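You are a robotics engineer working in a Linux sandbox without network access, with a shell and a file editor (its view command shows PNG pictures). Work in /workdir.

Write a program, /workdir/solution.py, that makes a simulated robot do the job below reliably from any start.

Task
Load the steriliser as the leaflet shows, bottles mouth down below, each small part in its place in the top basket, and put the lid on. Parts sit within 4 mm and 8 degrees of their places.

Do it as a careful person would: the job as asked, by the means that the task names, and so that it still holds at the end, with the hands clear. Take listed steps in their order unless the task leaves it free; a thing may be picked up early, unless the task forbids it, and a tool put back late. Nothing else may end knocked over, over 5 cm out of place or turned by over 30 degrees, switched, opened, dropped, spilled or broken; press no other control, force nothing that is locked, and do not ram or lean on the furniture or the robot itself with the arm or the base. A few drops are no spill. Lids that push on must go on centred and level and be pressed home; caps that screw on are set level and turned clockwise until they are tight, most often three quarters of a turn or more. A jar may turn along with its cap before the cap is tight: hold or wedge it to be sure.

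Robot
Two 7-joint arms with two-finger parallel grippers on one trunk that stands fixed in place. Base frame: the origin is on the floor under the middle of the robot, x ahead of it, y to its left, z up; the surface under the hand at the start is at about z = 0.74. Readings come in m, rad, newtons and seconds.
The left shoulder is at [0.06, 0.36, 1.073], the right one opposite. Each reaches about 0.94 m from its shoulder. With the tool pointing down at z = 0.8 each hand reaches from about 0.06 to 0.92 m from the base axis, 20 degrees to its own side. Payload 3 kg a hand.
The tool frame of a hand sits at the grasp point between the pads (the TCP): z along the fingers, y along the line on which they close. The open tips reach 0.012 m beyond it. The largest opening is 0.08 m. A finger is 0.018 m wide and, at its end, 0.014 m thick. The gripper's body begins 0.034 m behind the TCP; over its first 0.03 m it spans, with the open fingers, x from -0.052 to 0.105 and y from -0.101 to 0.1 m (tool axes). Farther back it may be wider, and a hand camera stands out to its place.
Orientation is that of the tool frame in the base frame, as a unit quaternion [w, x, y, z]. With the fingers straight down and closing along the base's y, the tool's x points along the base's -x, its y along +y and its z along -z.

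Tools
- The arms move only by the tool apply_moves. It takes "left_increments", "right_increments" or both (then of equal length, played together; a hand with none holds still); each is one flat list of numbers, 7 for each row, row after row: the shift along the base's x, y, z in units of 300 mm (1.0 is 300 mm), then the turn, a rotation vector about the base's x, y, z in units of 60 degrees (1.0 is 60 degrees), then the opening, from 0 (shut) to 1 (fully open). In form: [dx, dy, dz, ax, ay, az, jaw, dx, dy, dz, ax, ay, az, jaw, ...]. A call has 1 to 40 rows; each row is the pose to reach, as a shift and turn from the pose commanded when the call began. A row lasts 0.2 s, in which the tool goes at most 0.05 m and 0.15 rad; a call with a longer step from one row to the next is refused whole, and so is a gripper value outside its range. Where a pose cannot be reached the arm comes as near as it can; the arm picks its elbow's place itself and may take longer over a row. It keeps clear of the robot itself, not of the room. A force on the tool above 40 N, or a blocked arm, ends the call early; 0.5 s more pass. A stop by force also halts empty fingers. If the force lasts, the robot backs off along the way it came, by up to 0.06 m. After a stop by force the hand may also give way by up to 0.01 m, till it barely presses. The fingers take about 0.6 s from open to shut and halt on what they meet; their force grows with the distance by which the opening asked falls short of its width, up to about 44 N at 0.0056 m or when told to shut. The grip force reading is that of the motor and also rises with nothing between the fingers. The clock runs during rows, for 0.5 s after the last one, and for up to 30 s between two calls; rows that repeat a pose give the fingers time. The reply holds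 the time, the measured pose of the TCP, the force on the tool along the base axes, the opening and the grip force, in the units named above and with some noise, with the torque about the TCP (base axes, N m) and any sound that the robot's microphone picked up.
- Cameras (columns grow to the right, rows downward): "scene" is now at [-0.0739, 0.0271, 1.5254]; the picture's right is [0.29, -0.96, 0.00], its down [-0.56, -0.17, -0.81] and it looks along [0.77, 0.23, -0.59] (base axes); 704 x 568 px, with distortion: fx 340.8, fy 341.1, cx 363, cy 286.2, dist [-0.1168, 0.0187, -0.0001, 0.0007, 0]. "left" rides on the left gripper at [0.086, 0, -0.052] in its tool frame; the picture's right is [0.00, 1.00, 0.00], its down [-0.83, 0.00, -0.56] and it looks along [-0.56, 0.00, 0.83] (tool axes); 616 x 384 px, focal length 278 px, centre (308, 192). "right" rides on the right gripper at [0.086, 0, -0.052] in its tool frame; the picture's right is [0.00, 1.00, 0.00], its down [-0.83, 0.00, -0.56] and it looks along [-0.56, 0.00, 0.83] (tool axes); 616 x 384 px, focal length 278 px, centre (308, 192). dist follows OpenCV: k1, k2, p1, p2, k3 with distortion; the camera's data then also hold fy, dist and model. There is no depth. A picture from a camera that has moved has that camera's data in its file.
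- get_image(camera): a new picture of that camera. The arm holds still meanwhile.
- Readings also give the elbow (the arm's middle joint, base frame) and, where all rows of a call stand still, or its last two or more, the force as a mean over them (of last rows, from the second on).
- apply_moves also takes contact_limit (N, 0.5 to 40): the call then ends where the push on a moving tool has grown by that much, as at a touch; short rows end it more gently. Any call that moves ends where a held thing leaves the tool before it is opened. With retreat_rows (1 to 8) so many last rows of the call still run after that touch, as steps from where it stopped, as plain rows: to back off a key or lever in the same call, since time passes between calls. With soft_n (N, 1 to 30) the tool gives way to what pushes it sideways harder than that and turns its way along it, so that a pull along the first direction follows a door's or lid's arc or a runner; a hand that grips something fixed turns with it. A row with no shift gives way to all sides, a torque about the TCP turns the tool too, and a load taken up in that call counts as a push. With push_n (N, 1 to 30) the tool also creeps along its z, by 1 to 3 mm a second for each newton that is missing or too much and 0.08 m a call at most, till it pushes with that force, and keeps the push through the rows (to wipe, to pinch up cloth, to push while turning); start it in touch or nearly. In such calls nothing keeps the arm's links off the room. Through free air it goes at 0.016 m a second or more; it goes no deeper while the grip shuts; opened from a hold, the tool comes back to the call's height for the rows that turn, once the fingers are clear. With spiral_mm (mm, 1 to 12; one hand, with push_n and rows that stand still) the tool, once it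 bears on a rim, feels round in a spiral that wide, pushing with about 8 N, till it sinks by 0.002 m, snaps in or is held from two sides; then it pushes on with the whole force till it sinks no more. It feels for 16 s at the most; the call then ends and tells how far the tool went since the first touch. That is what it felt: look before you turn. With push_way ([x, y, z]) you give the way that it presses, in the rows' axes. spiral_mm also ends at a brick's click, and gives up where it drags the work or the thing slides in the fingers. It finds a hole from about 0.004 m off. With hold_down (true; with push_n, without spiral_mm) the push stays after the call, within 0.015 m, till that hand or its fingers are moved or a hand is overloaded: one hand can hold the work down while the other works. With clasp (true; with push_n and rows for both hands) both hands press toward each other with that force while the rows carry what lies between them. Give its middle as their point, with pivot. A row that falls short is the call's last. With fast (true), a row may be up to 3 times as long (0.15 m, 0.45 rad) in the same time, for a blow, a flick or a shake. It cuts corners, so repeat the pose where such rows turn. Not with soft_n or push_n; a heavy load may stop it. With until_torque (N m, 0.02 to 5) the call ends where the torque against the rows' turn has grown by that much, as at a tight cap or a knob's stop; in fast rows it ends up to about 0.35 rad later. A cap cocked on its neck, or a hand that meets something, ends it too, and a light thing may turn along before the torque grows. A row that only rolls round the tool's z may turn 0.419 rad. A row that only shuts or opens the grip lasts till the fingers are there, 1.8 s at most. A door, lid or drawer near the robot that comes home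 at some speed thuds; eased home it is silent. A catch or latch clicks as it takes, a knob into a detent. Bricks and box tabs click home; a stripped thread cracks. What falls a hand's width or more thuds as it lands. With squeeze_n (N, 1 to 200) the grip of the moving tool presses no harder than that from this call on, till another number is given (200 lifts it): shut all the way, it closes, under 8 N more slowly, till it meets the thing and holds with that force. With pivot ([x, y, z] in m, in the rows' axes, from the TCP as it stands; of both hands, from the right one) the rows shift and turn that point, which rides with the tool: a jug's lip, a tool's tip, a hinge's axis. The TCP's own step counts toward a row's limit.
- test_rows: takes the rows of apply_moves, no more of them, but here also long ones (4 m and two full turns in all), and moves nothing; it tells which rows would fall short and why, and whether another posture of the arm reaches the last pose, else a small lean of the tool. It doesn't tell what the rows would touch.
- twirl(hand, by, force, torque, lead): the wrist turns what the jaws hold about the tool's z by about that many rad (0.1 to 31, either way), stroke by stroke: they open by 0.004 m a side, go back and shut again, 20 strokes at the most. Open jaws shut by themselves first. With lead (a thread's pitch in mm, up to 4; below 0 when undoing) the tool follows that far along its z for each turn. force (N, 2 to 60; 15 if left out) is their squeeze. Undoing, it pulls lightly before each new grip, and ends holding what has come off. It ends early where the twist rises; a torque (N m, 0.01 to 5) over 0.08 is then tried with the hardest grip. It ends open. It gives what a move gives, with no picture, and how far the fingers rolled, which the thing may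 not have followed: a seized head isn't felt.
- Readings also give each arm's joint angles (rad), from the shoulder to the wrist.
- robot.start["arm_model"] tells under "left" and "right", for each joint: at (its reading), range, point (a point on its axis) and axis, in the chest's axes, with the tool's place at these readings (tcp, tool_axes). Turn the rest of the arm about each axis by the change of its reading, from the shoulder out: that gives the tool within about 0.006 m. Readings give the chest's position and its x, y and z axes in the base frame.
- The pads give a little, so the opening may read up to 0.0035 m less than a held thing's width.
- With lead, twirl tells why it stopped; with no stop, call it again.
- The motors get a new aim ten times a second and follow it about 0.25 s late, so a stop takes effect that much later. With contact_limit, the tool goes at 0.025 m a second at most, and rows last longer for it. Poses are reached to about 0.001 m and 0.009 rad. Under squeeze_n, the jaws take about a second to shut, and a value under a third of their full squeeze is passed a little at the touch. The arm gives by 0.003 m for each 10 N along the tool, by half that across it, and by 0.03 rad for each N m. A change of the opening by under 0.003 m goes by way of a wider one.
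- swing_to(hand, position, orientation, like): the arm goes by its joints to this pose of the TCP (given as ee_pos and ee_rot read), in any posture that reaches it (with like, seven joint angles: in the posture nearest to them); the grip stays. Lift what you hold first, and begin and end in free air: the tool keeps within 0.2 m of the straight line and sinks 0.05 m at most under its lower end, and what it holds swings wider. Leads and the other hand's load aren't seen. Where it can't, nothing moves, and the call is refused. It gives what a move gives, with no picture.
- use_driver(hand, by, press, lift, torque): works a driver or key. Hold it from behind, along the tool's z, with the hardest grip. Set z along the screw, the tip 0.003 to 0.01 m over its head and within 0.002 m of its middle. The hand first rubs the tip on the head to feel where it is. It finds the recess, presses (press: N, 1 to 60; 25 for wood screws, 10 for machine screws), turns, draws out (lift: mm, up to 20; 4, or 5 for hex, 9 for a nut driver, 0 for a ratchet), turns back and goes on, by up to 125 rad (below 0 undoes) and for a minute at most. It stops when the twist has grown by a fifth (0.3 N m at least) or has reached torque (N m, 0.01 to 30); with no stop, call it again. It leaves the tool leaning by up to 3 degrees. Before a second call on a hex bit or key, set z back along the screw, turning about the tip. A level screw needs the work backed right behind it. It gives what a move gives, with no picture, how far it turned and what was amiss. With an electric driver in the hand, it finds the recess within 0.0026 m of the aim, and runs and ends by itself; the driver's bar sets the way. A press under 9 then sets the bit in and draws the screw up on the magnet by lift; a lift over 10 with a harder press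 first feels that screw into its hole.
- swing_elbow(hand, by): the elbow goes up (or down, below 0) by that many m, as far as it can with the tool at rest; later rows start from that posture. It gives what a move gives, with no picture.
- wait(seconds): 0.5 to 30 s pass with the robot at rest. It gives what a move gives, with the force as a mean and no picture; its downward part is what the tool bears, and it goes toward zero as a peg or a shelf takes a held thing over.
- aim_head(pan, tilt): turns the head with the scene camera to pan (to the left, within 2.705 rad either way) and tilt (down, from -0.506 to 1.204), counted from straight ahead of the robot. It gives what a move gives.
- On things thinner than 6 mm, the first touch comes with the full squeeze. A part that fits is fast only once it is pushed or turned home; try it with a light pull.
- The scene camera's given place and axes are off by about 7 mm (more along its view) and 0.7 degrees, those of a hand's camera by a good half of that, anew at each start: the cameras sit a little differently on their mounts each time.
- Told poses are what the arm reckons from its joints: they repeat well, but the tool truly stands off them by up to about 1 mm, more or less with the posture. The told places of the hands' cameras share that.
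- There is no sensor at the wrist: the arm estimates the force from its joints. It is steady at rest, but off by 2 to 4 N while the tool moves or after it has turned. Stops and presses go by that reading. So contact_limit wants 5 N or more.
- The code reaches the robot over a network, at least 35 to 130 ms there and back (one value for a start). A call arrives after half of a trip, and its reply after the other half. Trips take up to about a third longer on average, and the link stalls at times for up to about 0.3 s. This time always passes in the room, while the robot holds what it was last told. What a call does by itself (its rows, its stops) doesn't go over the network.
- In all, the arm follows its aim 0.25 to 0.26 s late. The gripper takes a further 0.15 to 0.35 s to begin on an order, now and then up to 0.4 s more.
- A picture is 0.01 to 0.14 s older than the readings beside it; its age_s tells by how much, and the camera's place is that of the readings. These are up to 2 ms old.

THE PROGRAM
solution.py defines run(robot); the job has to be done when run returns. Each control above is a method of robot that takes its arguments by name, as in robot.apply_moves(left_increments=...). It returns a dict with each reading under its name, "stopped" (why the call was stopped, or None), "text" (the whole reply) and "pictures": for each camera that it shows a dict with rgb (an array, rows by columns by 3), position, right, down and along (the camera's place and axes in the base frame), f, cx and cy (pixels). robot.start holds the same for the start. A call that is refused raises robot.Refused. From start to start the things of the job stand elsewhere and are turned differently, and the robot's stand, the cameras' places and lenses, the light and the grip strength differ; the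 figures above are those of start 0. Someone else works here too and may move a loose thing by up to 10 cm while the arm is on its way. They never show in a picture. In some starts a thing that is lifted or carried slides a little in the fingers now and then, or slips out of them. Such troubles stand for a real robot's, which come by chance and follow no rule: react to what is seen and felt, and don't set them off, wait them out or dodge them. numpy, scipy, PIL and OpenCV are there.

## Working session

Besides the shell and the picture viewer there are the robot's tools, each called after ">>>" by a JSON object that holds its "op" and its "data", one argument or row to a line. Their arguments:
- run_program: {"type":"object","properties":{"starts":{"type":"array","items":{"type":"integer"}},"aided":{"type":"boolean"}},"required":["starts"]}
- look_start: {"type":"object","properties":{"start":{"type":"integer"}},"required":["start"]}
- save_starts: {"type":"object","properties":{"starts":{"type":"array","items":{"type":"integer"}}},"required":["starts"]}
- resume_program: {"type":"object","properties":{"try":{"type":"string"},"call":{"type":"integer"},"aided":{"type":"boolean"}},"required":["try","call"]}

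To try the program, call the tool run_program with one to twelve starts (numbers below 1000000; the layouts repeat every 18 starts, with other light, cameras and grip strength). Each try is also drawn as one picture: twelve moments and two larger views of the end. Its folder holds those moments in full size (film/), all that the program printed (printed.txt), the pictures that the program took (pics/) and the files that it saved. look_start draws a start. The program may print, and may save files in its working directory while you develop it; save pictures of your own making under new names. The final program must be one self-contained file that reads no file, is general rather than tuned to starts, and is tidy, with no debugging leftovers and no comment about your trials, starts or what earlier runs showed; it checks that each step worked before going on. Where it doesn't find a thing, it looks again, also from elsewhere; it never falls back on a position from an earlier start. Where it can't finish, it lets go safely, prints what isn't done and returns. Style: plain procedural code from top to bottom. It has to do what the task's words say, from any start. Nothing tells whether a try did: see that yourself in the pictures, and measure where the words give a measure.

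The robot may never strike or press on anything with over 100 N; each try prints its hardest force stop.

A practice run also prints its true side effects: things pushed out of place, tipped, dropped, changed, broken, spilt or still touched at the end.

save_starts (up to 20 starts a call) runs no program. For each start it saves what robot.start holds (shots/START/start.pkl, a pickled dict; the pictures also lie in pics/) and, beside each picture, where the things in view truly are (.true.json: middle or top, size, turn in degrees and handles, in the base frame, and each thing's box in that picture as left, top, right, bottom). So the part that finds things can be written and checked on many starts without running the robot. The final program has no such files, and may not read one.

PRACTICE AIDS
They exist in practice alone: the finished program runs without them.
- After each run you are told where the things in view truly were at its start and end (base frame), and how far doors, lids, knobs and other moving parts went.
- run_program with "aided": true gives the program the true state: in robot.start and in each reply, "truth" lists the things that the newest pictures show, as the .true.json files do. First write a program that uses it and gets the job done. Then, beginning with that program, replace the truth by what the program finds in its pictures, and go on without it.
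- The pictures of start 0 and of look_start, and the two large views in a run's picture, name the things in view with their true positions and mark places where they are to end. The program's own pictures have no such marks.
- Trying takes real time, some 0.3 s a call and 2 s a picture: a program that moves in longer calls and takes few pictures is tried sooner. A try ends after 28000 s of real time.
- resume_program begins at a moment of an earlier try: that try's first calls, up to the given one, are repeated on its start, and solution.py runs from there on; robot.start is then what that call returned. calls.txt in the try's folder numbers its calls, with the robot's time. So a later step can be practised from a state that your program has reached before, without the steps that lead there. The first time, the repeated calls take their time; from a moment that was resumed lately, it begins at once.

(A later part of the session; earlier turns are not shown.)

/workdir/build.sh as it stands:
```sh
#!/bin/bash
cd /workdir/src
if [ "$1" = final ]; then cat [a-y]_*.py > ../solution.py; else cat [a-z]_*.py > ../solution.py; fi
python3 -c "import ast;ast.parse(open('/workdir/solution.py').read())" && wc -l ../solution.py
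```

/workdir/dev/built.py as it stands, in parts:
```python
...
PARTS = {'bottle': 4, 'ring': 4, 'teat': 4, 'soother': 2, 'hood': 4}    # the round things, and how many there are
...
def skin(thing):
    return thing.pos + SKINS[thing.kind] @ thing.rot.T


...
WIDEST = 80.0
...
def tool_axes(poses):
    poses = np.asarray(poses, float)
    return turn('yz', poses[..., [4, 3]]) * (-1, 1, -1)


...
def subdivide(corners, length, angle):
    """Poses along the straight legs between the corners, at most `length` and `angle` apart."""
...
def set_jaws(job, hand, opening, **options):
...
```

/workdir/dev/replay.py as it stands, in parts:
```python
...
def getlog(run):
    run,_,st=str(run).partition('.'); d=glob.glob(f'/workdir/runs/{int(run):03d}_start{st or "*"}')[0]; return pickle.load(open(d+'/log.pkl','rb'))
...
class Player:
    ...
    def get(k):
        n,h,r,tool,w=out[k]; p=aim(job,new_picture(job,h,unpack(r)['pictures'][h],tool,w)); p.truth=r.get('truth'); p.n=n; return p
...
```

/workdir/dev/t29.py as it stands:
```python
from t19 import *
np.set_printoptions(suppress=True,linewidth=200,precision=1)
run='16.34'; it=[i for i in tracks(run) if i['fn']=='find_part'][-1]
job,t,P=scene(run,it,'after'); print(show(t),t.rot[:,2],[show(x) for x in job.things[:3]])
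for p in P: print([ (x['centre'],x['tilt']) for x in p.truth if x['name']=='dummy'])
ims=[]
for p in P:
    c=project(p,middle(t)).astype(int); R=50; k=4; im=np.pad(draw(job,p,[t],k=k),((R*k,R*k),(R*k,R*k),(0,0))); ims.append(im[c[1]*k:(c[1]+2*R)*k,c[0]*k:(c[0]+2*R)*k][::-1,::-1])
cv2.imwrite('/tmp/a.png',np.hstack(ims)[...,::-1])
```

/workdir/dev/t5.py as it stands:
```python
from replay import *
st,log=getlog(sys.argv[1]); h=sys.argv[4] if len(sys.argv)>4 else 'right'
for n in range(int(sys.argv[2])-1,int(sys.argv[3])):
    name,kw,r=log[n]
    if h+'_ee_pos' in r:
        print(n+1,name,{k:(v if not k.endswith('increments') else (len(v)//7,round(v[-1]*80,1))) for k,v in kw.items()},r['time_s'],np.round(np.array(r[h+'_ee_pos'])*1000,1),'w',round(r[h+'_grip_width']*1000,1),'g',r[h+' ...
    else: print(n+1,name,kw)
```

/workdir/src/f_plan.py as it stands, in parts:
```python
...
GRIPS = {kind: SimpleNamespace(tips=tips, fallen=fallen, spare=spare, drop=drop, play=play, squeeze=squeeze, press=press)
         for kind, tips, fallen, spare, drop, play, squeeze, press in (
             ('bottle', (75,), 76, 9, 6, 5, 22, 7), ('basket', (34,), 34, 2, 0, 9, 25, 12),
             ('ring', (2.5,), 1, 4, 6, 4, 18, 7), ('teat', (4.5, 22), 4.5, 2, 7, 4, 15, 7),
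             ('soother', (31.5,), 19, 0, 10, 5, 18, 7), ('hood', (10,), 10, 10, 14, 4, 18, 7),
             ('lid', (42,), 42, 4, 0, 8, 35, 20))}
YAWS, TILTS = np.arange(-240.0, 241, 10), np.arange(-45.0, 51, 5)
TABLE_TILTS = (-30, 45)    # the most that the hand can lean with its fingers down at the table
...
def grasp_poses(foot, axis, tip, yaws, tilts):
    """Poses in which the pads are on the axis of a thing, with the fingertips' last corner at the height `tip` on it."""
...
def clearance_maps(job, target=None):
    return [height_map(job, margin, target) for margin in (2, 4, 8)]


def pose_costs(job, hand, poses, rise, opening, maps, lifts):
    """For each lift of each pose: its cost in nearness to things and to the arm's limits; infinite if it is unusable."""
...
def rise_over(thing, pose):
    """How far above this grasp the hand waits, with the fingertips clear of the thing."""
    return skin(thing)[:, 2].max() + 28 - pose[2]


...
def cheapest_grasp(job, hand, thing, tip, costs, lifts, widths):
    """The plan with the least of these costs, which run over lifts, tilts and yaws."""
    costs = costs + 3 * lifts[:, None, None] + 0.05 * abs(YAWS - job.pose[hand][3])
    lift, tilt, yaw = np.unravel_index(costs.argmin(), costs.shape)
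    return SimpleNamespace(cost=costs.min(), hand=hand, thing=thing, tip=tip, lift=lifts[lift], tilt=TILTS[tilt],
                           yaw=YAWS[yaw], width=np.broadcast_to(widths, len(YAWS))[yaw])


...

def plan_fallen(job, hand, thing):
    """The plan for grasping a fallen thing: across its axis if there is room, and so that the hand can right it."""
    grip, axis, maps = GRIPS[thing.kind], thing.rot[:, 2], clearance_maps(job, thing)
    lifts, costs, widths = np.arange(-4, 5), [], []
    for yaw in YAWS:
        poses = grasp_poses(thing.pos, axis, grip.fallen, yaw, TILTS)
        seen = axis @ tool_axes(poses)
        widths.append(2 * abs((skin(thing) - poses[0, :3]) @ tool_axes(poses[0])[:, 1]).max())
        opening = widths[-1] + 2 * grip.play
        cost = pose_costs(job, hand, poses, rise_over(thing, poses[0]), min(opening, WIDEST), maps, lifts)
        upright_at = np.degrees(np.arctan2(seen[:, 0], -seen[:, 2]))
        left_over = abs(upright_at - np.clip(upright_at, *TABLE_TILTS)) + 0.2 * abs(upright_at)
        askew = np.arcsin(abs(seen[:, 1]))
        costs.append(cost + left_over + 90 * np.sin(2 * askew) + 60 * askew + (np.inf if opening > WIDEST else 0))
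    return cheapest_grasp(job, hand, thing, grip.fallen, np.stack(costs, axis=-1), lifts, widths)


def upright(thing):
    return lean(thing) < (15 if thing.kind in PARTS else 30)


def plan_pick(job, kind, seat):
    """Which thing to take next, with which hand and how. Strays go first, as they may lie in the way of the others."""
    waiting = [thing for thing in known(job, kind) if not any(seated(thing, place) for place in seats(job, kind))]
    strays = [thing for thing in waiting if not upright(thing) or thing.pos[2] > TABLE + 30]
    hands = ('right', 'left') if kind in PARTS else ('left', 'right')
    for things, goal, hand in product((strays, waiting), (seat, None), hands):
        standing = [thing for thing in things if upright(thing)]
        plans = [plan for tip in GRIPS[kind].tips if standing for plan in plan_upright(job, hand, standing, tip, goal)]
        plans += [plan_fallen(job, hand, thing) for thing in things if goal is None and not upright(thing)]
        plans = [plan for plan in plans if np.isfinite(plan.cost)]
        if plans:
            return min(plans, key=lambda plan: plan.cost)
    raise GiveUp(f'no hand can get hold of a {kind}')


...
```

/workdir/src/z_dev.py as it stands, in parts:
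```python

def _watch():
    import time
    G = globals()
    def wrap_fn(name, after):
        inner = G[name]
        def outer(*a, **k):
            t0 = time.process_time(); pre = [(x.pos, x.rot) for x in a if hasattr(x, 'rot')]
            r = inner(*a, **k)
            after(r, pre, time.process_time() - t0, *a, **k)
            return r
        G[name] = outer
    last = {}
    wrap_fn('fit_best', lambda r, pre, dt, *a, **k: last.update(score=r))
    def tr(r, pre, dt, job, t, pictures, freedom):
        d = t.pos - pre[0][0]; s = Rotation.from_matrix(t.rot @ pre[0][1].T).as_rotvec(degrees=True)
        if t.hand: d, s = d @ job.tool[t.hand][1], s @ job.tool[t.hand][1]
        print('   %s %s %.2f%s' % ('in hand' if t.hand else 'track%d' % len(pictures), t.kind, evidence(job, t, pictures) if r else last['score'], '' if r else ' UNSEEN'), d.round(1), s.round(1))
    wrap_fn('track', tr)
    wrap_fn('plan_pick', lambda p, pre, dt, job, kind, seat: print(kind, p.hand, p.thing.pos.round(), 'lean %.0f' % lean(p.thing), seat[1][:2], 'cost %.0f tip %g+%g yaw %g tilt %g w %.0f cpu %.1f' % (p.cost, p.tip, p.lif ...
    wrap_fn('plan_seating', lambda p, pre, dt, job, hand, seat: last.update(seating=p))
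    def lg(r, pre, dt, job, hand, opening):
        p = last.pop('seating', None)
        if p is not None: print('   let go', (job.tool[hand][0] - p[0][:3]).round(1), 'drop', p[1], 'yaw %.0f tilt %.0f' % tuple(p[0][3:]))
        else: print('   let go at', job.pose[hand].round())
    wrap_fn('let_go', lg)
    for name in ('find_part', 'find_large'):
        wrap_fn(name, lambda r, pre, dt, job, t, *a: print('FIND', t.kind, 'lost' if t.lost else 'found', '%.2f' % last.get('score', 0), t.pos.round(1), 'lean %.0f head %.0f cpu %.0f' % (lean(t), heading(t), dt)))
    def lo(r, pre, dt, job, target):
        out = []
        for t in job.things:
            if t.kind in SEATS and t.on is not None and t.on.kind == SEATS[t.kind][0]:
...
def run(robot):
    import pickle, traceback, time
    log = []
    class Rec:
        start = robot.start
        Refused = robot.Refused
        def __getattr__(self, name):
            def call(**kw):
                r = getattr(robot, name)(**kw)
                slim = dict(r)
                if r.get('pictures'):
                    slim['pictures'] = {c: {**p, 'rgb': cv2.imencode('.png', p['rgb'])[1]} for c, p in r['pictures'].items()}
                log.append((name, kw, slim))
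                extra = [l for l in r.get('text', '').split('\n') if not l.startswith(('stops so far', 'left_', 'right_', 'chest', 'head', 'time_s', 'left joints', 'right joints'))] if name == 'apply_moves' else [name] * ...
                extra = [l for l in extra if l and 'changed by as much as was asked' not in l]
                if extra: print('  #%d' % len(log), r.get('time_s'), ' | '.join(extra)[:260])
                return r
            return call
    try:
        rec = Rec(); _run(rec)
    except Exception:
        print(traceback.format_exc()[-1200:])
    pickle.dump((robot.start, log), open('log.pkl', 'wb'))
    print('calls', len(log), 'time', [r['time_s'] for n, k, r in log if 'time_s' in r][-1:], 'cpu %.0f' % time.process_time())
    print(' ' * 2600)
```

View /tmp/a.png

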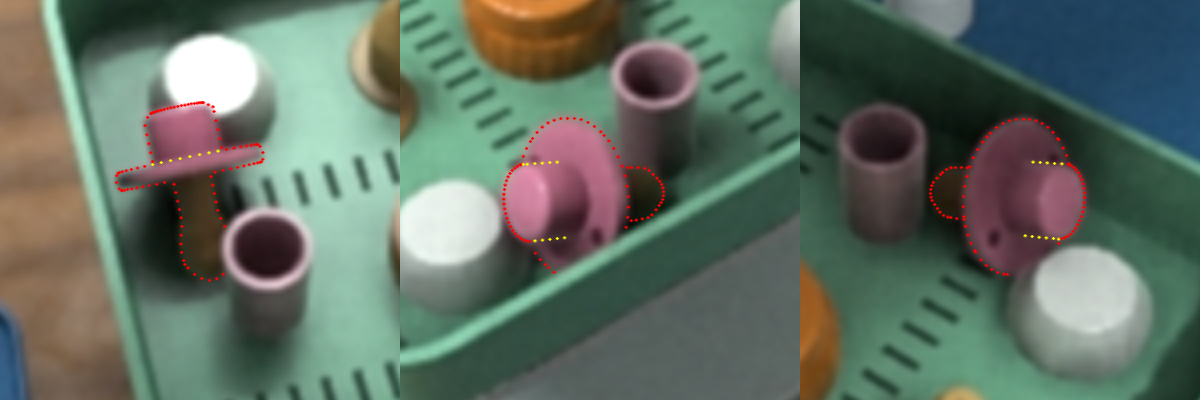

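```bash
cd /workdir; grep -h -i -B3 -A1 "left the\|leaves\|slipped" runs/01[1-6]_*/printed.txt | cut -c1-220 | head -30; grep -l -i "slipped\|left the" runs/0*/printed.txt; cd dev; python3 t5.py 13.17 70 90 left | cut -c1-230 | grep -v "'right" | head -12
```

```text
LOOK [684.  27. 860.] cpu 1 bo 1.6/-0.3/0.3 bo 0.4/-0.7/0.5 bo 0.6/0.2/0.8 bo 1.4/-0.3/0.8
basket left [662. 353. 740.] lean 0 [0. 0.] cost 1 tip 34+0 yaw 40 tilt 0 w 21 cpu 0.4
   track1 basket 0.84 [-0.3  0.6 -0.3] [ 0.1 -0.   0. ]
  #80 229.0 stopped in row 9 (left hand): the held thing left the tool; the commanded pose is now the measured one
   let go [-21.1 299.   10.5] drop 0 yaw 45 tilt -0
Looking again: a basket slipped out of the fingers
   track3 basket 0.02 UNSEEN [0. 0. 0.] [0. 0. 0.]
--
LOOK [663. 326. 840.] cpu 12 bo 1.6/-0.3/0.3 bo 0.4/-0.7/0.5 bo 0.6/0.2/0.8 bo 1.4/-0.3/0.8
basket left [661. 354. 740.] lean 0 [0. 0.] cost 1 tip 34+0 yaw 40 tilt 0 w 21 cpu 0.5
   track1 basket 0.81 [-0.1  0.3 -0.2] [ 0. -0.  0.]
  #94 273.4 stopped in row 9 (left hand): the held thing left the tool; the commanded pose is now the measured one
   let go [-20.8 297.5  13.5] drop 0 yaw 45 tilt 0
Looking again: a basket slipped out of the fingers
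   track3 basket 0.03 UNSEEN [0. 0. 0.] [0. 0. 0.]
runs/007_start0/printed.txt
runs/008_start3/printed.txt
runs/008_start6/printed.txt
runs/013_start17/printed.txt
70 apply_moves {'left_increments': (3, 80.0)} 205.9 [ 690.    27.3 1088.1] w 80.0 g 0.0 F [2.8, 0.1, -1.1] T [0.02, 0.16, -0.05] None
71 get_image {'camera': 'left'}
72 apply_moves {'left_increments': (22, 80.0)} 211.2 [ 635.4  111.8 1066. ] w 80.0 g 0.0 F [2.0, -0.1, -0.5] T [0.14, 0.02, -0.04] None
73 get_image {'camera': 'left'}
74 apply_moves {'left_increments': (22, 80.0)} 216.4 [ 621.6  -48.8 1065.6] w 80.0 g 0.2 F [-0.1, -1.3, 0.2] T [0.32, 0.17, -0.39] None
75 get_image {'camera': 'left'}
76 apply_moves {'left_increments': (17, 39.3)} 222.1 [661.4 353.2 822.1] w 38.8 g 0.1 F [0.1, -1.4, 0.3] T [0.35, 0.01, -0.25] None
77 get_image {'camera': 'left'}
78 apply_moves {'left_increments': (4, 39.3), 'contact_limit': 8} 225.0 [661.  353.5 785.5] w 38.8 g 0.1 F [0.2, -0.1, -0.2] T [0.04, -0.05, 0.02] None
79 apply_moves {'left_increments': (2, 0.0), 'squeeze_n': 25} 226.6 [660.9 353.4 785.5] w 21.2 g 22.6 F [-0.3, 0.4, 0.1] T [-0.16, -0.13, -0.05] None
80 apply_moves {'left_increments': (18, 0.0)} 229.0 [662.2 325.2 946.4] w 0.0 g 17.9 F [-0.5, 0.1, -0.9] T [0.07, -0.07, -0.1] stopped in row 9 (left hand): the held thing left the tool; the commanded pose is now the measured one
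81 apply_moves {'left_increments': (2, 0.0)} 230.0 [662.6 325.7 945.8] w 0.0 g 18.8 F [-0.3, 0.6, 0.3] T [0.0, 0.02, -0.08] None
```

```bash
cd /workdir/dev; python3 t5.py 13.17 92 94 left | cut -c1-200; python3 - <<'E'
from replay import *
for run in ('13.17','15.17','14.17'):
    try: st,log=getlog(run)
    except Exception as e: print(run,e); continue
    for n,(name,kw,r) in enumerate(log):
        if kw.get('squeeze_n')==25:
            rows=np.array(log[n+1][1]['left_increments']).reshape(-1,7); print(run,n+1,np.round(np.array(r['left_ee_pos'])*1000,1),r['left_grip_width'],r['left_grip_force'],log[n+1][2]['stopped'] and log[n+1][2]['stopped'][:50],(rows[:9,2]*300).round(), (np.linalg.norm(rows[:9,:2],axis=1)*300).round())
E
grep -h -B4 -A1 "left the" ../runs/00[78]_*/printed.txt | cut -c1-170
```

```text
92 apply_moves {'left_increments': (4, 39.3), 'contact_limit': 8} 269.6 [661.5 354.7 784.9] w 39.8 g 0.1 F [2.6, -1.2, -0.1] T [0.1, 0.02, 0.08] None
93 apply_moves {'left_increments': (2, 0.0), 'squeeze_n': 25} 271.0 [661.5 354.6 784.9] w 21.4 g 22.6 F [1.9, -0.7, 0.3] T [0.05, 0.12, 0.14] None
94 apply_moves {'left_increments': (18, 0.0)} 273.4 [663.9 324.8 948.9] w 0.0 g 18.4 F [1.1, -0.3, 0.7] T [-0.01, 0.15, -0.04] stopped in row 9 (left hand): the held thing left the tool; the commanded
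13.17 79 [660.9 353.4 785.5] 0.0212 22.6 stopped in row 9 (left hand): the held thing left  [ 19.  19.  48.  76. 105. 133. 162. 171. 175.] [ 0.  0.  0.  7. 14. 21. 28. 35. 49.]
13.17 93 [661.5 354.6 784.9] 0.0214 22.6 stopped in row 9 (left hand): the held thing left  [ 18.  18.  47.  75. 104. 132. 161. 170. 174.] [ 0.  0.  0.  7. 14. 21. 28. 35. 49.]
13.17 107 [662.3 354.3 784.3] 0.0216 22.7 None [ 18.  18.  46.  75. 103. 132. 161. 170. 174.] [ 0.  0.  0.  7. 14. 21. 28. 36. 50.]
15.17 78 [661.4 353.4 785.1] 0.0212 23.3 None [ 18.  18.  47.  75. 104. 133. 161. 170. 174.] [ 0.  0.  0.  7. 14. 21. 28. 36. 50.]
14.17 [Errno 2] No such file or directory: '/workdir/runs/014_start17/log.pkl'
   off [ 1.1 -4.3  4.2] False
hood [ 764. -328.  744.] [-104.    56.     3.6] cost 52 tip 23 yaw 50>50 tilt -15
   track hood 0.91 94 [-0.8 -0.2  0.5] lean 0.0 turn -0.0
   width 37.8
  #181 409.2 heard: thud | stopped in row 14 (right hand): the held thing left the tool; the commanded pose is now the measured one
TROUBLE no way to the place of the hood 25.7
--
   off [-0.1  0.8  0.6] True
hood [ 764. -284.  744.] [104.   56.    3.6] cost 30 tip 26 yaw 50>50 tilt 0
   track hood 0.97 0.99 94 [-0.3  0.2  0.6] lean 0.1 turn 0.0
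   width 37.699999999999996
  #200 455.4 stopped in row 12 (right hand): the held thing left the tool; the commanded pose is now the measured one
TROUBLE no way to the place of the hood 19.7
--
   off [ 0.  -0.4  1.6] True
hood [ 800. -234.  744.] [-104.   -56.     3.6] cost 30 tip 26 yaw 50>50 tilt 0
   track hood 0.98 0.99 94 [-0.9  0.4  0.2] lean 0.0 turn 0.0
   width 37.8
  #190 431.5 stopped in row 4 (right hand): the held thing left the tool; the commanded pose is now the measured one
TROUBLE no way to the place of the hood 16.1
--
   off [0.2 1.  0.7] True
hood [ 800. -162.  744.] [104.  -56.    3.6] cost 30 tip 26 yaw 30>30 tilt 0
   track hood 0.98 0.99 94 [-0.5  0.1  0.5] lean 0.0 turn 0.0
   width 35.0
  #211 472.5 stopped in row 9 (right hand): the held thing left the tool; the commanded pose is now the measured one
TROUBLE no way to the place of the hood 15.2
```

```bash
cd /workdir && python3 - <<'E'
p='src/f_plan.py'; s=open(p).read()
s=s.replace("""             ('bottle', (75,), 76, 9, 6, 5, 22, 7), ('basket', (34,), 34, 2, 0, 9, 25, 12),
             ('ring', (2.5,), 1, 4, 6, 4, 18, 7), ('teat', (4.5, 22), 4.5, 2, 7, 4, 15, 7),
             ('soother', (31.5,), 19, 0, 10, 5, 18, 7), ('hood', (10,), 10, 10, 14, 4, 18, 7),
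             ('lid', (42,), 42, 4, 0, 8, 35, 20))}""","""             ('bottle', (75,), (76, 50, 20), 9, 6, 5, 22, 7), ('basket', (34,), (34,), 2, 0, 9, 25, 12),
             ('ring', (2.5,), (1,), 4, 6, 4, 18, 7), ('teat', (4.5, 22), (4.5, 22, -8), 2, 7, 4, 15, 7),
             ('soother', (31.5,), (19, 31.5, 2), 0, 10, 5, 18, 7), ('hood', (10,), (10, 0, 20), 10, 14, 4, 18, 7),
             ('lid', (42,), (42,), 4, 0, 8, 35, 20))}""")
a=s.index('def plan_fallen'); b=s.index('def upright(')
s=s[:a]+'''def plan_fallen(job, hand, thing, tip):
    """The plan for grasping a fallen thing: across its axis if there is room, and so that the hand can right it."""
    grip, axis, maps = GRIPS[thing.kind], thing.rot[:, 2], clearance_maps(job, thing)
    lifts, costs, widths = np.arange(-4, 8), [], []
    for yaw in YAWS:
        poses = grasp_poses(thing.pos, axis, tip, yaw, TILTS)
        seen = axis @ tool_axes(poses)
        points = (skin(thing) - poses[TILTS == 0, :3]) @ tool_axes(poses[TILTS == 0])[0]
        widths.append(2 * abs(points[abs(points[:, 0]) < 9, 1]).max())
        opening = widths[-1] + 2 * grip.play
        cost = pose_costs(job, hand, poses, rise_over(thing, poses[0]), min(opening, WIDEST), maps, lifts)
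        upright_at = np.degrees(np.arctan2(seen[:, 0], -seen[:, 2]))
        left_over = abs(upright_at - np.clip(upright_at, *TABLE_TILTS)) + 0.2 * abs(upright_at)
        askew = np.arcsin(abs(seen[:, 1]))
        costs.append(cost + left_over + 90 * np.sin(2 * askew) + 60 * askew + (np.inf if opening > WIDEST else 0))
    return cheapest_grasp(job, hand, thing, tip, np.stack(costs, axis=-1) + 40 * grip.fallen.index(tip), lifts, widths)


'''+s[b:]
s=s.replace("""        plans += [plan_fallen(job, hand, thing) for thing in things if goal is None and not upright(thing)]
""","""        plans += [plan_fallen(job, hand, thing, tip) for thing, tip in product(things, GRIPS[kind].fallen)
                  if goal is None and not upright(thing)]
""")
open(p,'w').write(s)
p='src/z_dev.py'; s=open(p).read()
s=s.replace("_watch()\n\n\n_run","""_watch()


def _drops(seed, count, kinds):
    rng = np.random.default_rng(seed); G = globals(); inner = G['move']
    todo = {k: int(rng.integers(PARTS.get(k, 1))) for k in rng.choice(kinds, count, replace=False)}; seen = {}
    def outer(job, hand, poses, opening=None, **options):
        held = job.held[hand]
        if held is not None and not options and len(poses) > 6 and held[0].kind in todo:
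            ids = seen.setdefault(held[0].kind, [])
            if id(held[0]) not in ids: ids.append(id(held[0]))
            if len(ids) - 1 == todo[held[0].kind]:
                del todo[held[0].kind]
                path = subdivide(np.r_[[job.pose[hand]], poses], 5, 90); path = path[:max(3, int(len(path) * rng.uniform(0.05, 1)))]
                inner(job, hand, path[1:]); print('DROP', held[0].kind, held[0].pos.round())
                set_jaws(job, hand, job.width[hand] + 16); set_jaws(job, hand, job.width[hand] + 12); set_jaws(job, hand, 0)
                return False
        return inner(job, hand, poses, opening, **options)
    G['move'] = outer
DROPS = (0, ())


_run""")
s=s.replace("    log = []\n","    log = []\n    if DROPS[0]: _drops(int(abs(robot.start['left_ee_pos'][0] * 1e4 + robot.start['right_ee_pos'][1] * 1e6)) + int(robot.start['pictures']['left']['rgb'].sum()), *DROPS)\n")
s=s.replace("DROPS = (0, ())","DROPS = (2, ('ring', 'teat', 'soother', 'hood'))")
open(p,'w').write(s)
E
./build.sh; cd dev; cat >> t29.py <<'E'
job.sill_end=job.things[0].pos[1]+200; t0=time.time()
for h in ('right','left'):
    for tip in GRIPS[t.kind].fallen: p=plan_fallen(job,h,t,tip); print(h,tip,p.cost,p.yaw,p.tilt,p.lift,p.width,time.time()-t0)
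E
python3 t29.py | tail -6; python3 fake.py 16
```

```text
1525 ../solution.py
right 19 inf -240.0 -45.0 -4 46.31962586474454 0.13680410385131836
right 31.5 inf -240.0 -45.0 -4 60.72341424740266 0.2662978172302246
right 2 inf -240.0 -45.0 -4 53.313348584076756 0.39777469635009766
left 19 inf -240.0 -45.0 -4 46.31962586474454 0.5221271514892578
left 31.5 inf -240.0 -45.0 -4 60.72341424740266 0.6498317718505859
left 2 inf -240.0 -45.0 -4 53.313348584076756 0.7711842060089111
The steriliser is loaded and its lid is on.
16 rows 1376 calls 162 cpu 18 bo 2 t75+0/0|bo 2 t75+0/0|bo 3 t75+0/0|bo 9 t75+0/-5|baL 1 t34+0/0|ri 9 t2.5+0/-5|ri 2 t2.5+0/0|ri 11 t2.5+0/0|ri 16 t2.5+3/5|te 11 t4.5+0/0|te 14 t4.5+0/0|te 11 t4.5+0/0|te 15 t4.5+0/0|so 1 t31.5+0/0|so 1 t31.5+0/0|ho 48 t10+4/-5 d14|ho 41 t10+4/0 d14|ho 41 t10+4/0 d14|ho 41 t10+4/0 d14|liL 61 t42+0/35
```

>>> {"op": "run_program", "data": {
  "starts": [110,111,112,113,114,115,116,117],
  "aided": true
}}

```text
start 110: the program ran to its end; ended at 1175 s after 375 calls; force stops 0; side effects: none; picture: runs/017_start110/film.png
truly, at the start (base frame, m): steriliser base middle [0.68, 0.123, 0.818], turned -107.0 degrees; washed bottle middle [0.857, -0.157, 0.794], turned -90.0 degrees; washed hood middle [0.793, -0.158, 0.765], turned -90.0 degrees; washed ring middle [0.729, -0.158, 0.754], turned -90.0 degrees; latex teat middle [0.665, -0.158, 0.763], turned -90.0 degrees; washed bottle middle [0.857, -0.229, 0.794], turned -90.0 degrees; washed hood middle [0.793, -0.23, 0.765], turned -90.0 degrees; washed ring middle [0.729, -0.23, 0.754], turned -90.0 degrees; latex teat middle [0.665, -0.23, 0.763], turned -90.0 degrees; washed bottle middle [0.858, -0.301, 0.794], turned -90.0 degrees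; washed hood middle [0.794, -0.302, 0.765], turned -90.0 degrees; washed ring middle [0.73, -0.302, 0.754], turned -90.0 degrees; latex teat middle [0.666, -0.302, 0.763], turned -90.0 degrees; washed bottle middle [0.858, -0.373, 0.794], turned -90.0 degrees; washed hood middle [0.794, -0.374, 0.765], turned -90.0 degrees; washed ring middle [0.73, -0.374, 0.754], turned -90.0 degrees
truly, at the end (base frame, m): steriliser base middle [0.68, 0.123, 0.818], turned -107.0 degrees; washed hood middle [0.793, -0.157, 0.765], turned -90.0 degrees; washed ring middle [0.666, 0.074, 0.904], turned -97.0 degrees; latex teat middle [0.642, 0.189, 0.913], turned -37.0 degrees; washed bottle middle [0.698, 0.043, 0.836], turned -87.0 degrees; washed hood middle [0.793, -0.229, 0.765], turned -90.0 degrees; washed ring middle [0.627, 0.139, 0.904], turned -87.0 degrees; latex teat middle [0.612, 0.09, 0.913], turned -86.0 degrees; washed hood middle [0.794, -0.301, 0.765], turned -90.0 degrees; washed ring middle [0.735, 0.107, 0.904], turned -97.0 degrees; latex teat middle [0.719, 0.057, 0.913], turned -87.0 degrees; washed hood middle [0.794, -0.373, 0.765], turned -90.0 degrees; washed ring middle [0.696, 0.174, 0.904], turned -77.0 degrees; latex teat middle [0.75, 0.157, 0.913], turned 25.0 degrees; dummy middle [0.675, -0.262, 0.762], turned -107.0 degrees; dummy middle [0.601, -0.23, 0.766], turned -90.0 degrees

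start 111: the program ran to its end; ended at 684 s after 289 calls; force stops 0; side effects: none; picture: runs/017_start111/film.png
truly, at the start (base frame, m): steriliser base middle [0.617, 0.031, 0.818], turned -87.0 degrees; washed bottle middle [0.828, -0.212, 0.794], turned -90.0 degrees; washed hood middle [0.764, -0.212, 0.765], turned -90.0 degrees; washed ring middle [0.7, -0.212, 0.754], turned -90.0 degrees; latex teat middle [0.636, -0.212, 0.763], turned -90.0 degrees; washed bottle middle [0.828, -0.284, 0.794], turned -90.0 degrees; washed hood middle [0.764, -0.284, 0.765], turned -90.0 degrees; washed ring middle [0.7, -0.284, 0.754], turned -90.0 degrees; latex teat middle [0.636, -0.284, 0.763], turned -90.0 degrees; washed bottle middle [0.828, -0.356, 0.794], turned -90.0 degrees; washed hood middle [0.764, -0.356, 0.765], turned -90.0 degrees; washed ring middle [0.7, -0.356, 0.754], turned -90.0 degrees; latex teat middle [0.636, -0.356, 0.763], turned -90.0 degrees; washed bottle middle [0.828, -0.428, 0.794], turned -90.0 degrees; washed hood middle [0.764, -0.428, 0.765], turned -90.0 degrees; washed ring middle [0.7, -0.428, 0.754], turned -90.0 degrees
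truly, at the end (base frame, m): steriliser base middle [0.617, 0.031, 0.818], turned -87.0 degrees; washed bottle middle [0.581, -0.044, 0.836], turned -87.0 degrees; washed hood middle [0.556, 0.132, 0.915], turned -97.0 degrees; washed ring middle [0.562, 0.028, 0.904], turned -117.0 degrees; latex teat middle [0.564, -0.024, 0.913], turned -93.0 degrees; washed bottle middle [0.66, -0.039, 0.836], turned -97.0 degrees; washed hood middle [0.565, -0.075, 0.915], turned -88.0 degrees; washed ring middle [0.613, 0.083, 0.904], turned -77.0 degrees; latex teat middle [0.558, 0.08, 0.913], turned -88.0 degrees; washed bottle middle [0.653, 0.105, 0.836], turned -87.0 degrees; washed hood middle [0.677, -0.07, 0.915], turned -46.0 degrees; washed ring middle [0.673, 0.033, 0.904], turned -87.0 degrees; latex teat middle [0.675, -0.018, 0.913], turned -87.0 degrees; washed bottle middle [0.573, 0.1, 0.836], turned -87.0 degrees; washed hood middle [0.668, 0.138, 0.915], turned -97.0 degrees; washed ring middle [0.62, -0.02, 0.904], turned -87.0 degrees

start 112: the program ran to its end; ended at 2332 s after 590 calls; force stops 0; side effects: none; picture: runs/017_start112/film.png
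truly, at the start (base frame, m): steriliser base middle [0.634, 0.019, 0.818], turned -107.0 degrees; washed bottle middle [0.828, -0.212, 0.794], turned -90.0 degrees; washed hood middle [0.764, -0.212, 0.765], turned -90.0 degrees; washed ring middle [0.7, -0.212, 0.754], turned -90.0 degrees; latex teat middle [0.636, -0.212, 0.763], turned -90.0 degrees; washed bottle middle [0.828, -0.284, 0.794], turned -90.0 degrees; washed hood middle [0.764, -0.284, 0.765], turned -90.0 degrees; washed ring middle [0.7, -0.284, 0.754], turned -90.0 degrees; latex teat middle [0.636, -0.284, 0.763], turned -90.0 degrees; washed bottle middle [0.828, -0.356, 0.794], turned -90.0 degrees; washed hood middle [0.764, -0.356, 0.765], turned -90.0 degrees; washed ring middle [0.7, -0.356, 0.754], turned -90.0 degrees; latex teat middle [0.636, -0.356, 0.763], turned -90.0 degrees; washed bottle middle [0.828, -0.428, 0.794], turned -90.0 degrees; washed hood middle [0.764, -0.428, 0.765], turned -90.0 degrees; washed ring middle [0.7, -0.428, 0.754], turned -90.0 degrees
truly, at the end (base frame, m): steriliser base middle [0.634, 0.019, 0.818], turned -107.0 degrees; washed bottle middle [0.575, -0.038, 0.836], turned -97.0 degrees; washed hood middle [0.764, -0.212, 0.765], turned -90.0 degrees; washed ring middle [0.581, 0.034, 0.904], turned -88.0 degrees; latex teat middle [0.636, -0.212, 0.763], turned -90.0 degrees; washed bottle middle [0.651, -0.061, 0.836], turned -107.0 degrees; washed hood middle [0.764, -0.284, 0.765], turned -90.0 degrees; washed ring middle [0.386, -0.184, 0.75], turned 170.0 degrees; latex teat middle [0.636, -0.284, 0.763], turned -90.0 degrees; washed bottle middle [0.693, 0.077, 0.836], turned -107.0 degrees; washed hood middle [0.764, -0.356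, 0.765], turned -90.0 degrees; washed ring middle [0.648, 0.069, 0.904], turned -87.0 degrees; latex teat middle [0.636, -0.356, 0.763], turned -90.0 degrees; washed bottle middle [0.616, 0.1, 0.836], turned -87.0 degrees; washed hood middle [0.764, -0.428, 0.765], turned -90.0 degrees; washed ring middle [0.688, 0.002, 0.904], turned -87.0 degrees

start 113: the program ran to its end; ended at 1563 s after 550 calls; force stops 0; side effects: none; picture: runs/017_start113/film.png
truly, at the start (base frame, m): steriliser base middle [0.661, 0.076, 0.818], turned -99.0 degrees; washed bottle middle [0.858, -0.162, 0.794], turned -91.0 degrees; washed hood middle [0.794, -0.161, 0.765], turned -91.0 degrees; washed ring middle [0.73, -0.159, 0.754], turned -91.0 degrees; latex teat middle [0.666, -0.158, 0.763], turned -91.0 degrees; washed bottle middle [0.857, -0.234, 0.794], turned -91.0 degrees; washed hood middle [0.793, -0.233, 0.765], turned -91.0 degrees; washed ring middle [0.729, -0.231, 0.754], turned -91.0 degrees; latex teat middle [0.665, -0.23, 0.763], turned -91.0 degrees; washed bottle middle [0.855, -0.306, 0.794], turned -91.0 degrees; washed hood middle [0.791, -0.304, 0.765], turned -91.0 degrees; washed ring middle [0.727, -0.303, 0.754], turned -91.0 degrees; latex teat middle [0.663, -0.302, 0.763], turned -91.0 degrees; washed bottle middle [0.854, -0.378, 0.794], turned -91.0 degrees; washed hood middle [0.79, -0.376, 0.765], turned -91.0 degrees; washed ring middle [0.726, -0.375, 0.754], turned -91.0 degrees
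truly, at the end (base frame, m): steriliser base middle [0.661, 0.076, 0.818], turned -99.0 degrees; washed bottle middle [0.61, 0.01, 0.836], turned -110.0 degrees; washed hood middle [0.794, -0.16, 0.765], turned -91.0 degrees; washed ring middle [0.653, 0.024, 0.904], turned -99.0 degrees; latex teat middle [0.666, -0.158, 0.763], turned -91.0 degrees; washed bottle middle [0.689, -0.002, 0.836], turned -89.0 degrees; washed hood middle [0.793, -0.232, 0.765], turned -91.0 degrees; washed ring middle [0.67, 0.127, 0.904], turned -79.0 degrees; latex teat middle [0.665, -0.23, 0.763], turned -91.0 degrees; washed hood middle [0.792, -0.304, 0.765], turned -91.0 degrees; washed ring middle [0.717, 0.066, 0.904], turned -89.0 degrees; latex teat middle [0.657, -0.33, 0.754], turned 99.0 degrees; washed hood middle [0.791, -0.376, 0.765], turned -91.0 degrees; washed ring middle [0.606, 0.084, 0.904], turned -119.0 degrees; latex teat middle [0.725, 0.118, 0.913], turned -120.0 degrees; dummy middle [0.602, -0.157, 0.766], turned -91.0 degrees

start 114: the program ran to its end; ended at 558 s after 189 calls; force stops 0; side effects: none; picture: runs/017_start114/film.png
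truly, at the start (base frame, m): steriliser base middle [0.656, 0.088, 0.818], turned -85.0 degrees; washed bottle middle [0.864, -0.162, 0.794], turned -90.0 degrees; washed hood middle [0.8, -0.162, 0.765], turned -90.0 degrees; washed ring middle [0.736, -0.162, 0.754], turned -90.0 degrees; latex teat middle [0.672, -0.162, 0.763], turned -90.0 degrees; washed bottle middle [0.864, -0.234, 0.794], turned -90.0 degrees; washed hood middle [0.8, -0.234, 0.765], turned -90.0 degrees; washed ring middle [0.736, -0.234, 0.754], turned -90.0 degrees; latex teat middle [0.672, -0.234, 0.763], turned -90.0 degrees; washed bottle middle [0.864, -0.306, 0.794], turned -90.0 degrees; washed hood middle [0.8, -0.306, 0.765], turned -90.0 degrees; washed ring middle [0.736, -0.306, 0.754], turned -90.0 degrees; latex teat middle [0.672, -0.306, 0.763], turned -90.0 degrees; washed bottle middle [0.864, -0.378, 0.794], turned -90.0 degrees; washed hood middle [0.8, -0.378, 0.765], turned -90.0 degrees; washed ring middle [0.736, -0.378, 0.754], turned -90.0 degrees
truly, at the end (base frame, m): steriliser base middle [0.656, 0.088, 0.818], turned -85.0 degrees; washed bottle middle [0.623, 0.013, 0.836], turned -95.0 degrees; washed hood middle [0.8, -0.162, 0.765], turned -90.0 degrees; washed ring middle [0.653, 0.14, 0.904], turned -65.0 degrees; latex teat middle [0.672, -0.162, 0.763], turned -90.0 degrees; washed bottle middle [0.702, 0.02, 0.836], turned -125.0 degrees; washed hood middle [0.8, -0.234, 0.765], turned -90.0 degrees; washed ring middle [0.459, -0.303, 0.75], turned -174.0 degrees; latex teat middle [0.672, -0.234, 0.763], turned -90.0 degrees; washed hood middle [0.8, -0.306, 0.765], turned -90.0 degrees; washed ring middle [0.714, 0.095, 0.904], turned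 -55.0 degrees; latex teat middle [0.672, -0.306, 0.763], turned -90.0 degrees; washed hood middle [0.8, -0.378, 0.765], turned -90.0 degrees; washed ring middle [0.662, 0.037, 0.904], turned -75.0 degrees; latex teat middle [0.672, -0.378, 0.763], turned -90.0 degrees; dummy middle [0.608, -0.162, 0.766], turned -90.0 degrees

start 115: the program ran to its end; ended at 699 s after 297 calls; force stops 0; side effects: none; picture: runs/017_start115/film.png
truly, at the start (base frame, m): steriliser base middle [0.612, 0.061, 0.818], turned -106.0 degrees; washed bottle middle [0.83, -0.208, 0.794], turned -89.0 degrees; washed hood middle [0.766, -0.209, 0.765], turned -89.0 degrees; washed ring middle [0.702, -0.21, 0.754], turned -89.0 degrees; latex teat middle [0.638, -0.211, 0.763], turned -89.0 degrees; washed bottle middle [0.831, -0.28, 0.794], turned -89.0 degrees; washed hood middle [0.767, -0.281, 0.765], turned -89.0 degrees; washed ring middle [0.703, -0.282, 0.754], turned -89.0 degrees; latex teat middle [0.639, -0.283, 0.763], turned -89.0 degrees; washed bottle middle [0.832, -0.352, 0.794], turned -89.0 degrees; washed hood middle [0.768, -0.353, 0.765], turned -89.0 degrees; washed ring middle [0.704, -0.354, 0.754], turned -89.0 degrees; latex teat middle [0.64, -0.355, 0.763], turned -89.0 degrees; washed bottle middle [0.833, -0.424, 0.794], turned -89.0 degrees; washed hood middle [0.769, -0.425, 0.765], turned -89.0 degrees; washed ring middle [0.705, -0.426, 0.754], turned -89.0 degrees
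truly, at the end (base frame, m): steriliser base middle [0.612, 0.061, 0.818], turned -106.0 degrees; washed bottle middle [0.555, 0.002, 0.836], turned -95.0 degrees; washed hood middle [0.586, 0.176, 0.915], turned -86.0 degrees; washed ring middle [0.597, 0.011, 0.904], turned -105.0 degrees; latex teat middle [0.571, 0.126, 0.913], turned -74.0 degrees; washed bottle middle [0.631, -0.019, 0.836], turned -106.0 degrees; washed hood middle [0.53, -0.024, 0.915], turned -85.0 degrees; washed ring middle [0.665, 0.046, 0.904], turned -51.0 degrees; latex teat middle [0.68, 0.096, 0.913], turned -127.0 degrees; washed hood middle [0.637, -0.055, 0.915], turned -76.0 degrees; washed ring middle [0.626, 0.111, 0.904], turned -86.0 degrees; latex teat middle [0.544, 0.026, 0.913], turned -106.0 degrees; washed hood middle [0.693, 0.146, 0.915], turned -96.0 degrees; washed ring middle [0.557, 0.076, 0.904], turned -76.0 degrees; latex teat middle [0.651, -0.004, 0.913], turned -85.0 degrees; dummy middle [0.64, 0.16, 0.916], turned -106.0 degrees

start 116: the program ran to its end; ended at 881 s after 358 calls; force stops 0; side effects: none; picture: runs/017_start116/film.png
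truly, at the start (base frame, m): steriliser base middle [0.627, 0.048, 0.818], turned -111.0 degrees; washed bottle middle [0.828, -0.212, 0.794], turned -90.0 degrees; washed hood middle [0.764, -0.212, 0.765], turned -90.0 degrees; washed ring middle [0.7, -0.212, 0.754], turned -90.0 degrees; latex teat middle [0.636, -0.212, 0.763], turned -90.0 degrees; washed bottle middle [0.828, -0.284, 0.794], turned -90.0 degrees; washed hood middle [0.764, -0.284, 0.765], turned -90.0 degrees; washed ring middle [0.7, -0.284, 0.754], turned -90.0 degrees; latex teat middle [0.636, -0.284, 0.763], turned -90.0 degrees; washed bottle middle [0.828, -0.356, 0.794], turned -90.0 degrees; washed hood middle [0.764, -0.356, 0.765], turned -90.0 degrees; washed ring middle [0.7, -0.356, 0.754], turned -90.0 degrees; latex teat middle [0.636, -0.356, 0.763], turned -90.0 degrees; washed bottle middle [0.828, -0.428, 0.794], turned -90.0 degrees; washed hood middle [0.764, -0.428, 0.765], turned -90.0 degrees; washed ring middle [0.7, -0.428, 0.754], turned -90.0 degrees
truly, at the end (base frame, m): steriliser base middle [0.627, 0.048, 0.818], turned -111.0 degrees; washed bottle middle [0.564, -0.005, 0.836], turned -91.0 degrees; washed hood middle [0.716, 0.125, 0.915], turned -91.0 degrees; washed ring middle [0.608, -0.001, 0.904], turned -111.0 degrees; latex teat middle [0.661, -0.02, 0.913], turned -91.0 degrees; washed bottle middle [0.639, -0.035, 0.836], turned -91.0 degrees; washed hood middle [0.642, -0.069, 0.915], turned -90.0 degrees; washed ring middle [0.68, 0.028, 0.904], turned -91.0 degrees; latex teat middle [0.556, 0.018, 0.913], turned -91.0 degrees; washed hood middle [0.538, -0.03, 0.915], turned -91.0 degrees; washed ring middle [0.646, 0.097, 0.904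], turned -96.0 degrees; latex teat middle [0.593, 0.116, 0.913], turned -91.0 degrees; washed hood middle [0.61, 0.164, 0.915], turned -91.0 degrees; washed ring middle [0.574, 0.068, 0.904], turned -91.0 degrees; latex teat middle [0.698, 0.076, 0.913], turned -111.0 degrees; dummy middle [0.663, 0.144, 0.916], turned 129.0 degrees

start 117: the program ran to its end; ended at 674 s after 290 calls; force stops 0; side effects: none; picture: runs/017_start117/film.png
truly, at the start (base frame, m): steriliser base middle [0.634, 0.096, 0.818], turned -83.0 degrees; washed bottle middle [0.828, -0.212, 0.794], turned -90.0 degrees; washed hood middle [0.764, -0.212, 0.765], turned -90.0 degrees; washed ring middle [0.7, -0.212, 0.754], turned -90.0 degrees; latex teat middle [0.636, -0.212, 0.763], turned -90.0 degrees; washed bottle middle [0.828, -0.284, 0.794], turned -90.0 degrees; washed hood middle [0.764, -0.284, 0.765], turned -90.0 degrees; washed ring middle [0.7, -0.284, 0.754], turned -90.0 degrees; latex teat middle [0.636, -0.284, 0.763], turned -90.0 degrees; washed bottle middle [0.828, -0.356, 0.794], turned -90.0 degrees; washed hood middle [0.764, -0.356, 0.765], turned -90.0 degrees; washed ring middle [0.7, -0.356, 0.754], turned -90.0 degrees; latex teat middle [0.636, -0.356, 0.763], turned -90.0 degrees; washed bottle middle [0.828, -0.428, 0.794], turned -90.0 degrees; washed hood middle [0.764, -0.428, 0.765], turned -90.0 degrees; washed ring middle [0.7, -0.428, 0.754], turned -90.0 degrees
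truly, at the end (base frame, m): steriliser base middle [0.634, 0.096, 0.818], turned -83.0 degrees; washed bottle middle [0.603, 0.02, 0.836], turned -93.0 degrees; washed hood middle [0.59, -0.014, 0.915], turned -23.0 degrees; washed ring middle [0.578, 0.089, 0.904], turned -113.0 degrees; latex teat middle [0.585, 0.037, 0.913], turned -93.0 degrees; washed bottle middle [0.682, 0.029, 0.836], turned -94.0 degrees; washed hood middle [0.702, 0.0, 0.915], turned -93.0 degrees; washed ring middle [0.628, 0.147, 0.904], turned -72.0 degrees; latex teat middle [0.571, 0.142, 0.913], turned -84.0 degrees; washed hood middle [0.565, 0.193, 0.915], turned -92.0 degrees; washed ring middle [0.69, 0.103, 0.904], turned -73.0 degrees; latex teat middle [0.696, 0.051, 0.913], turned -83.0 degrees; washed hood middle [0.679, 0.205, 0.915], turned -92.0 degrees; washed ring middle [0.64, 0.044, 0.904], turned -89.0 degrees; latex teat middle [0.683, 0.154, 0.913], turned -83.0 degrees; dummy middle [0.646, -0.008, 0.916], turned -83.0 degrees
```

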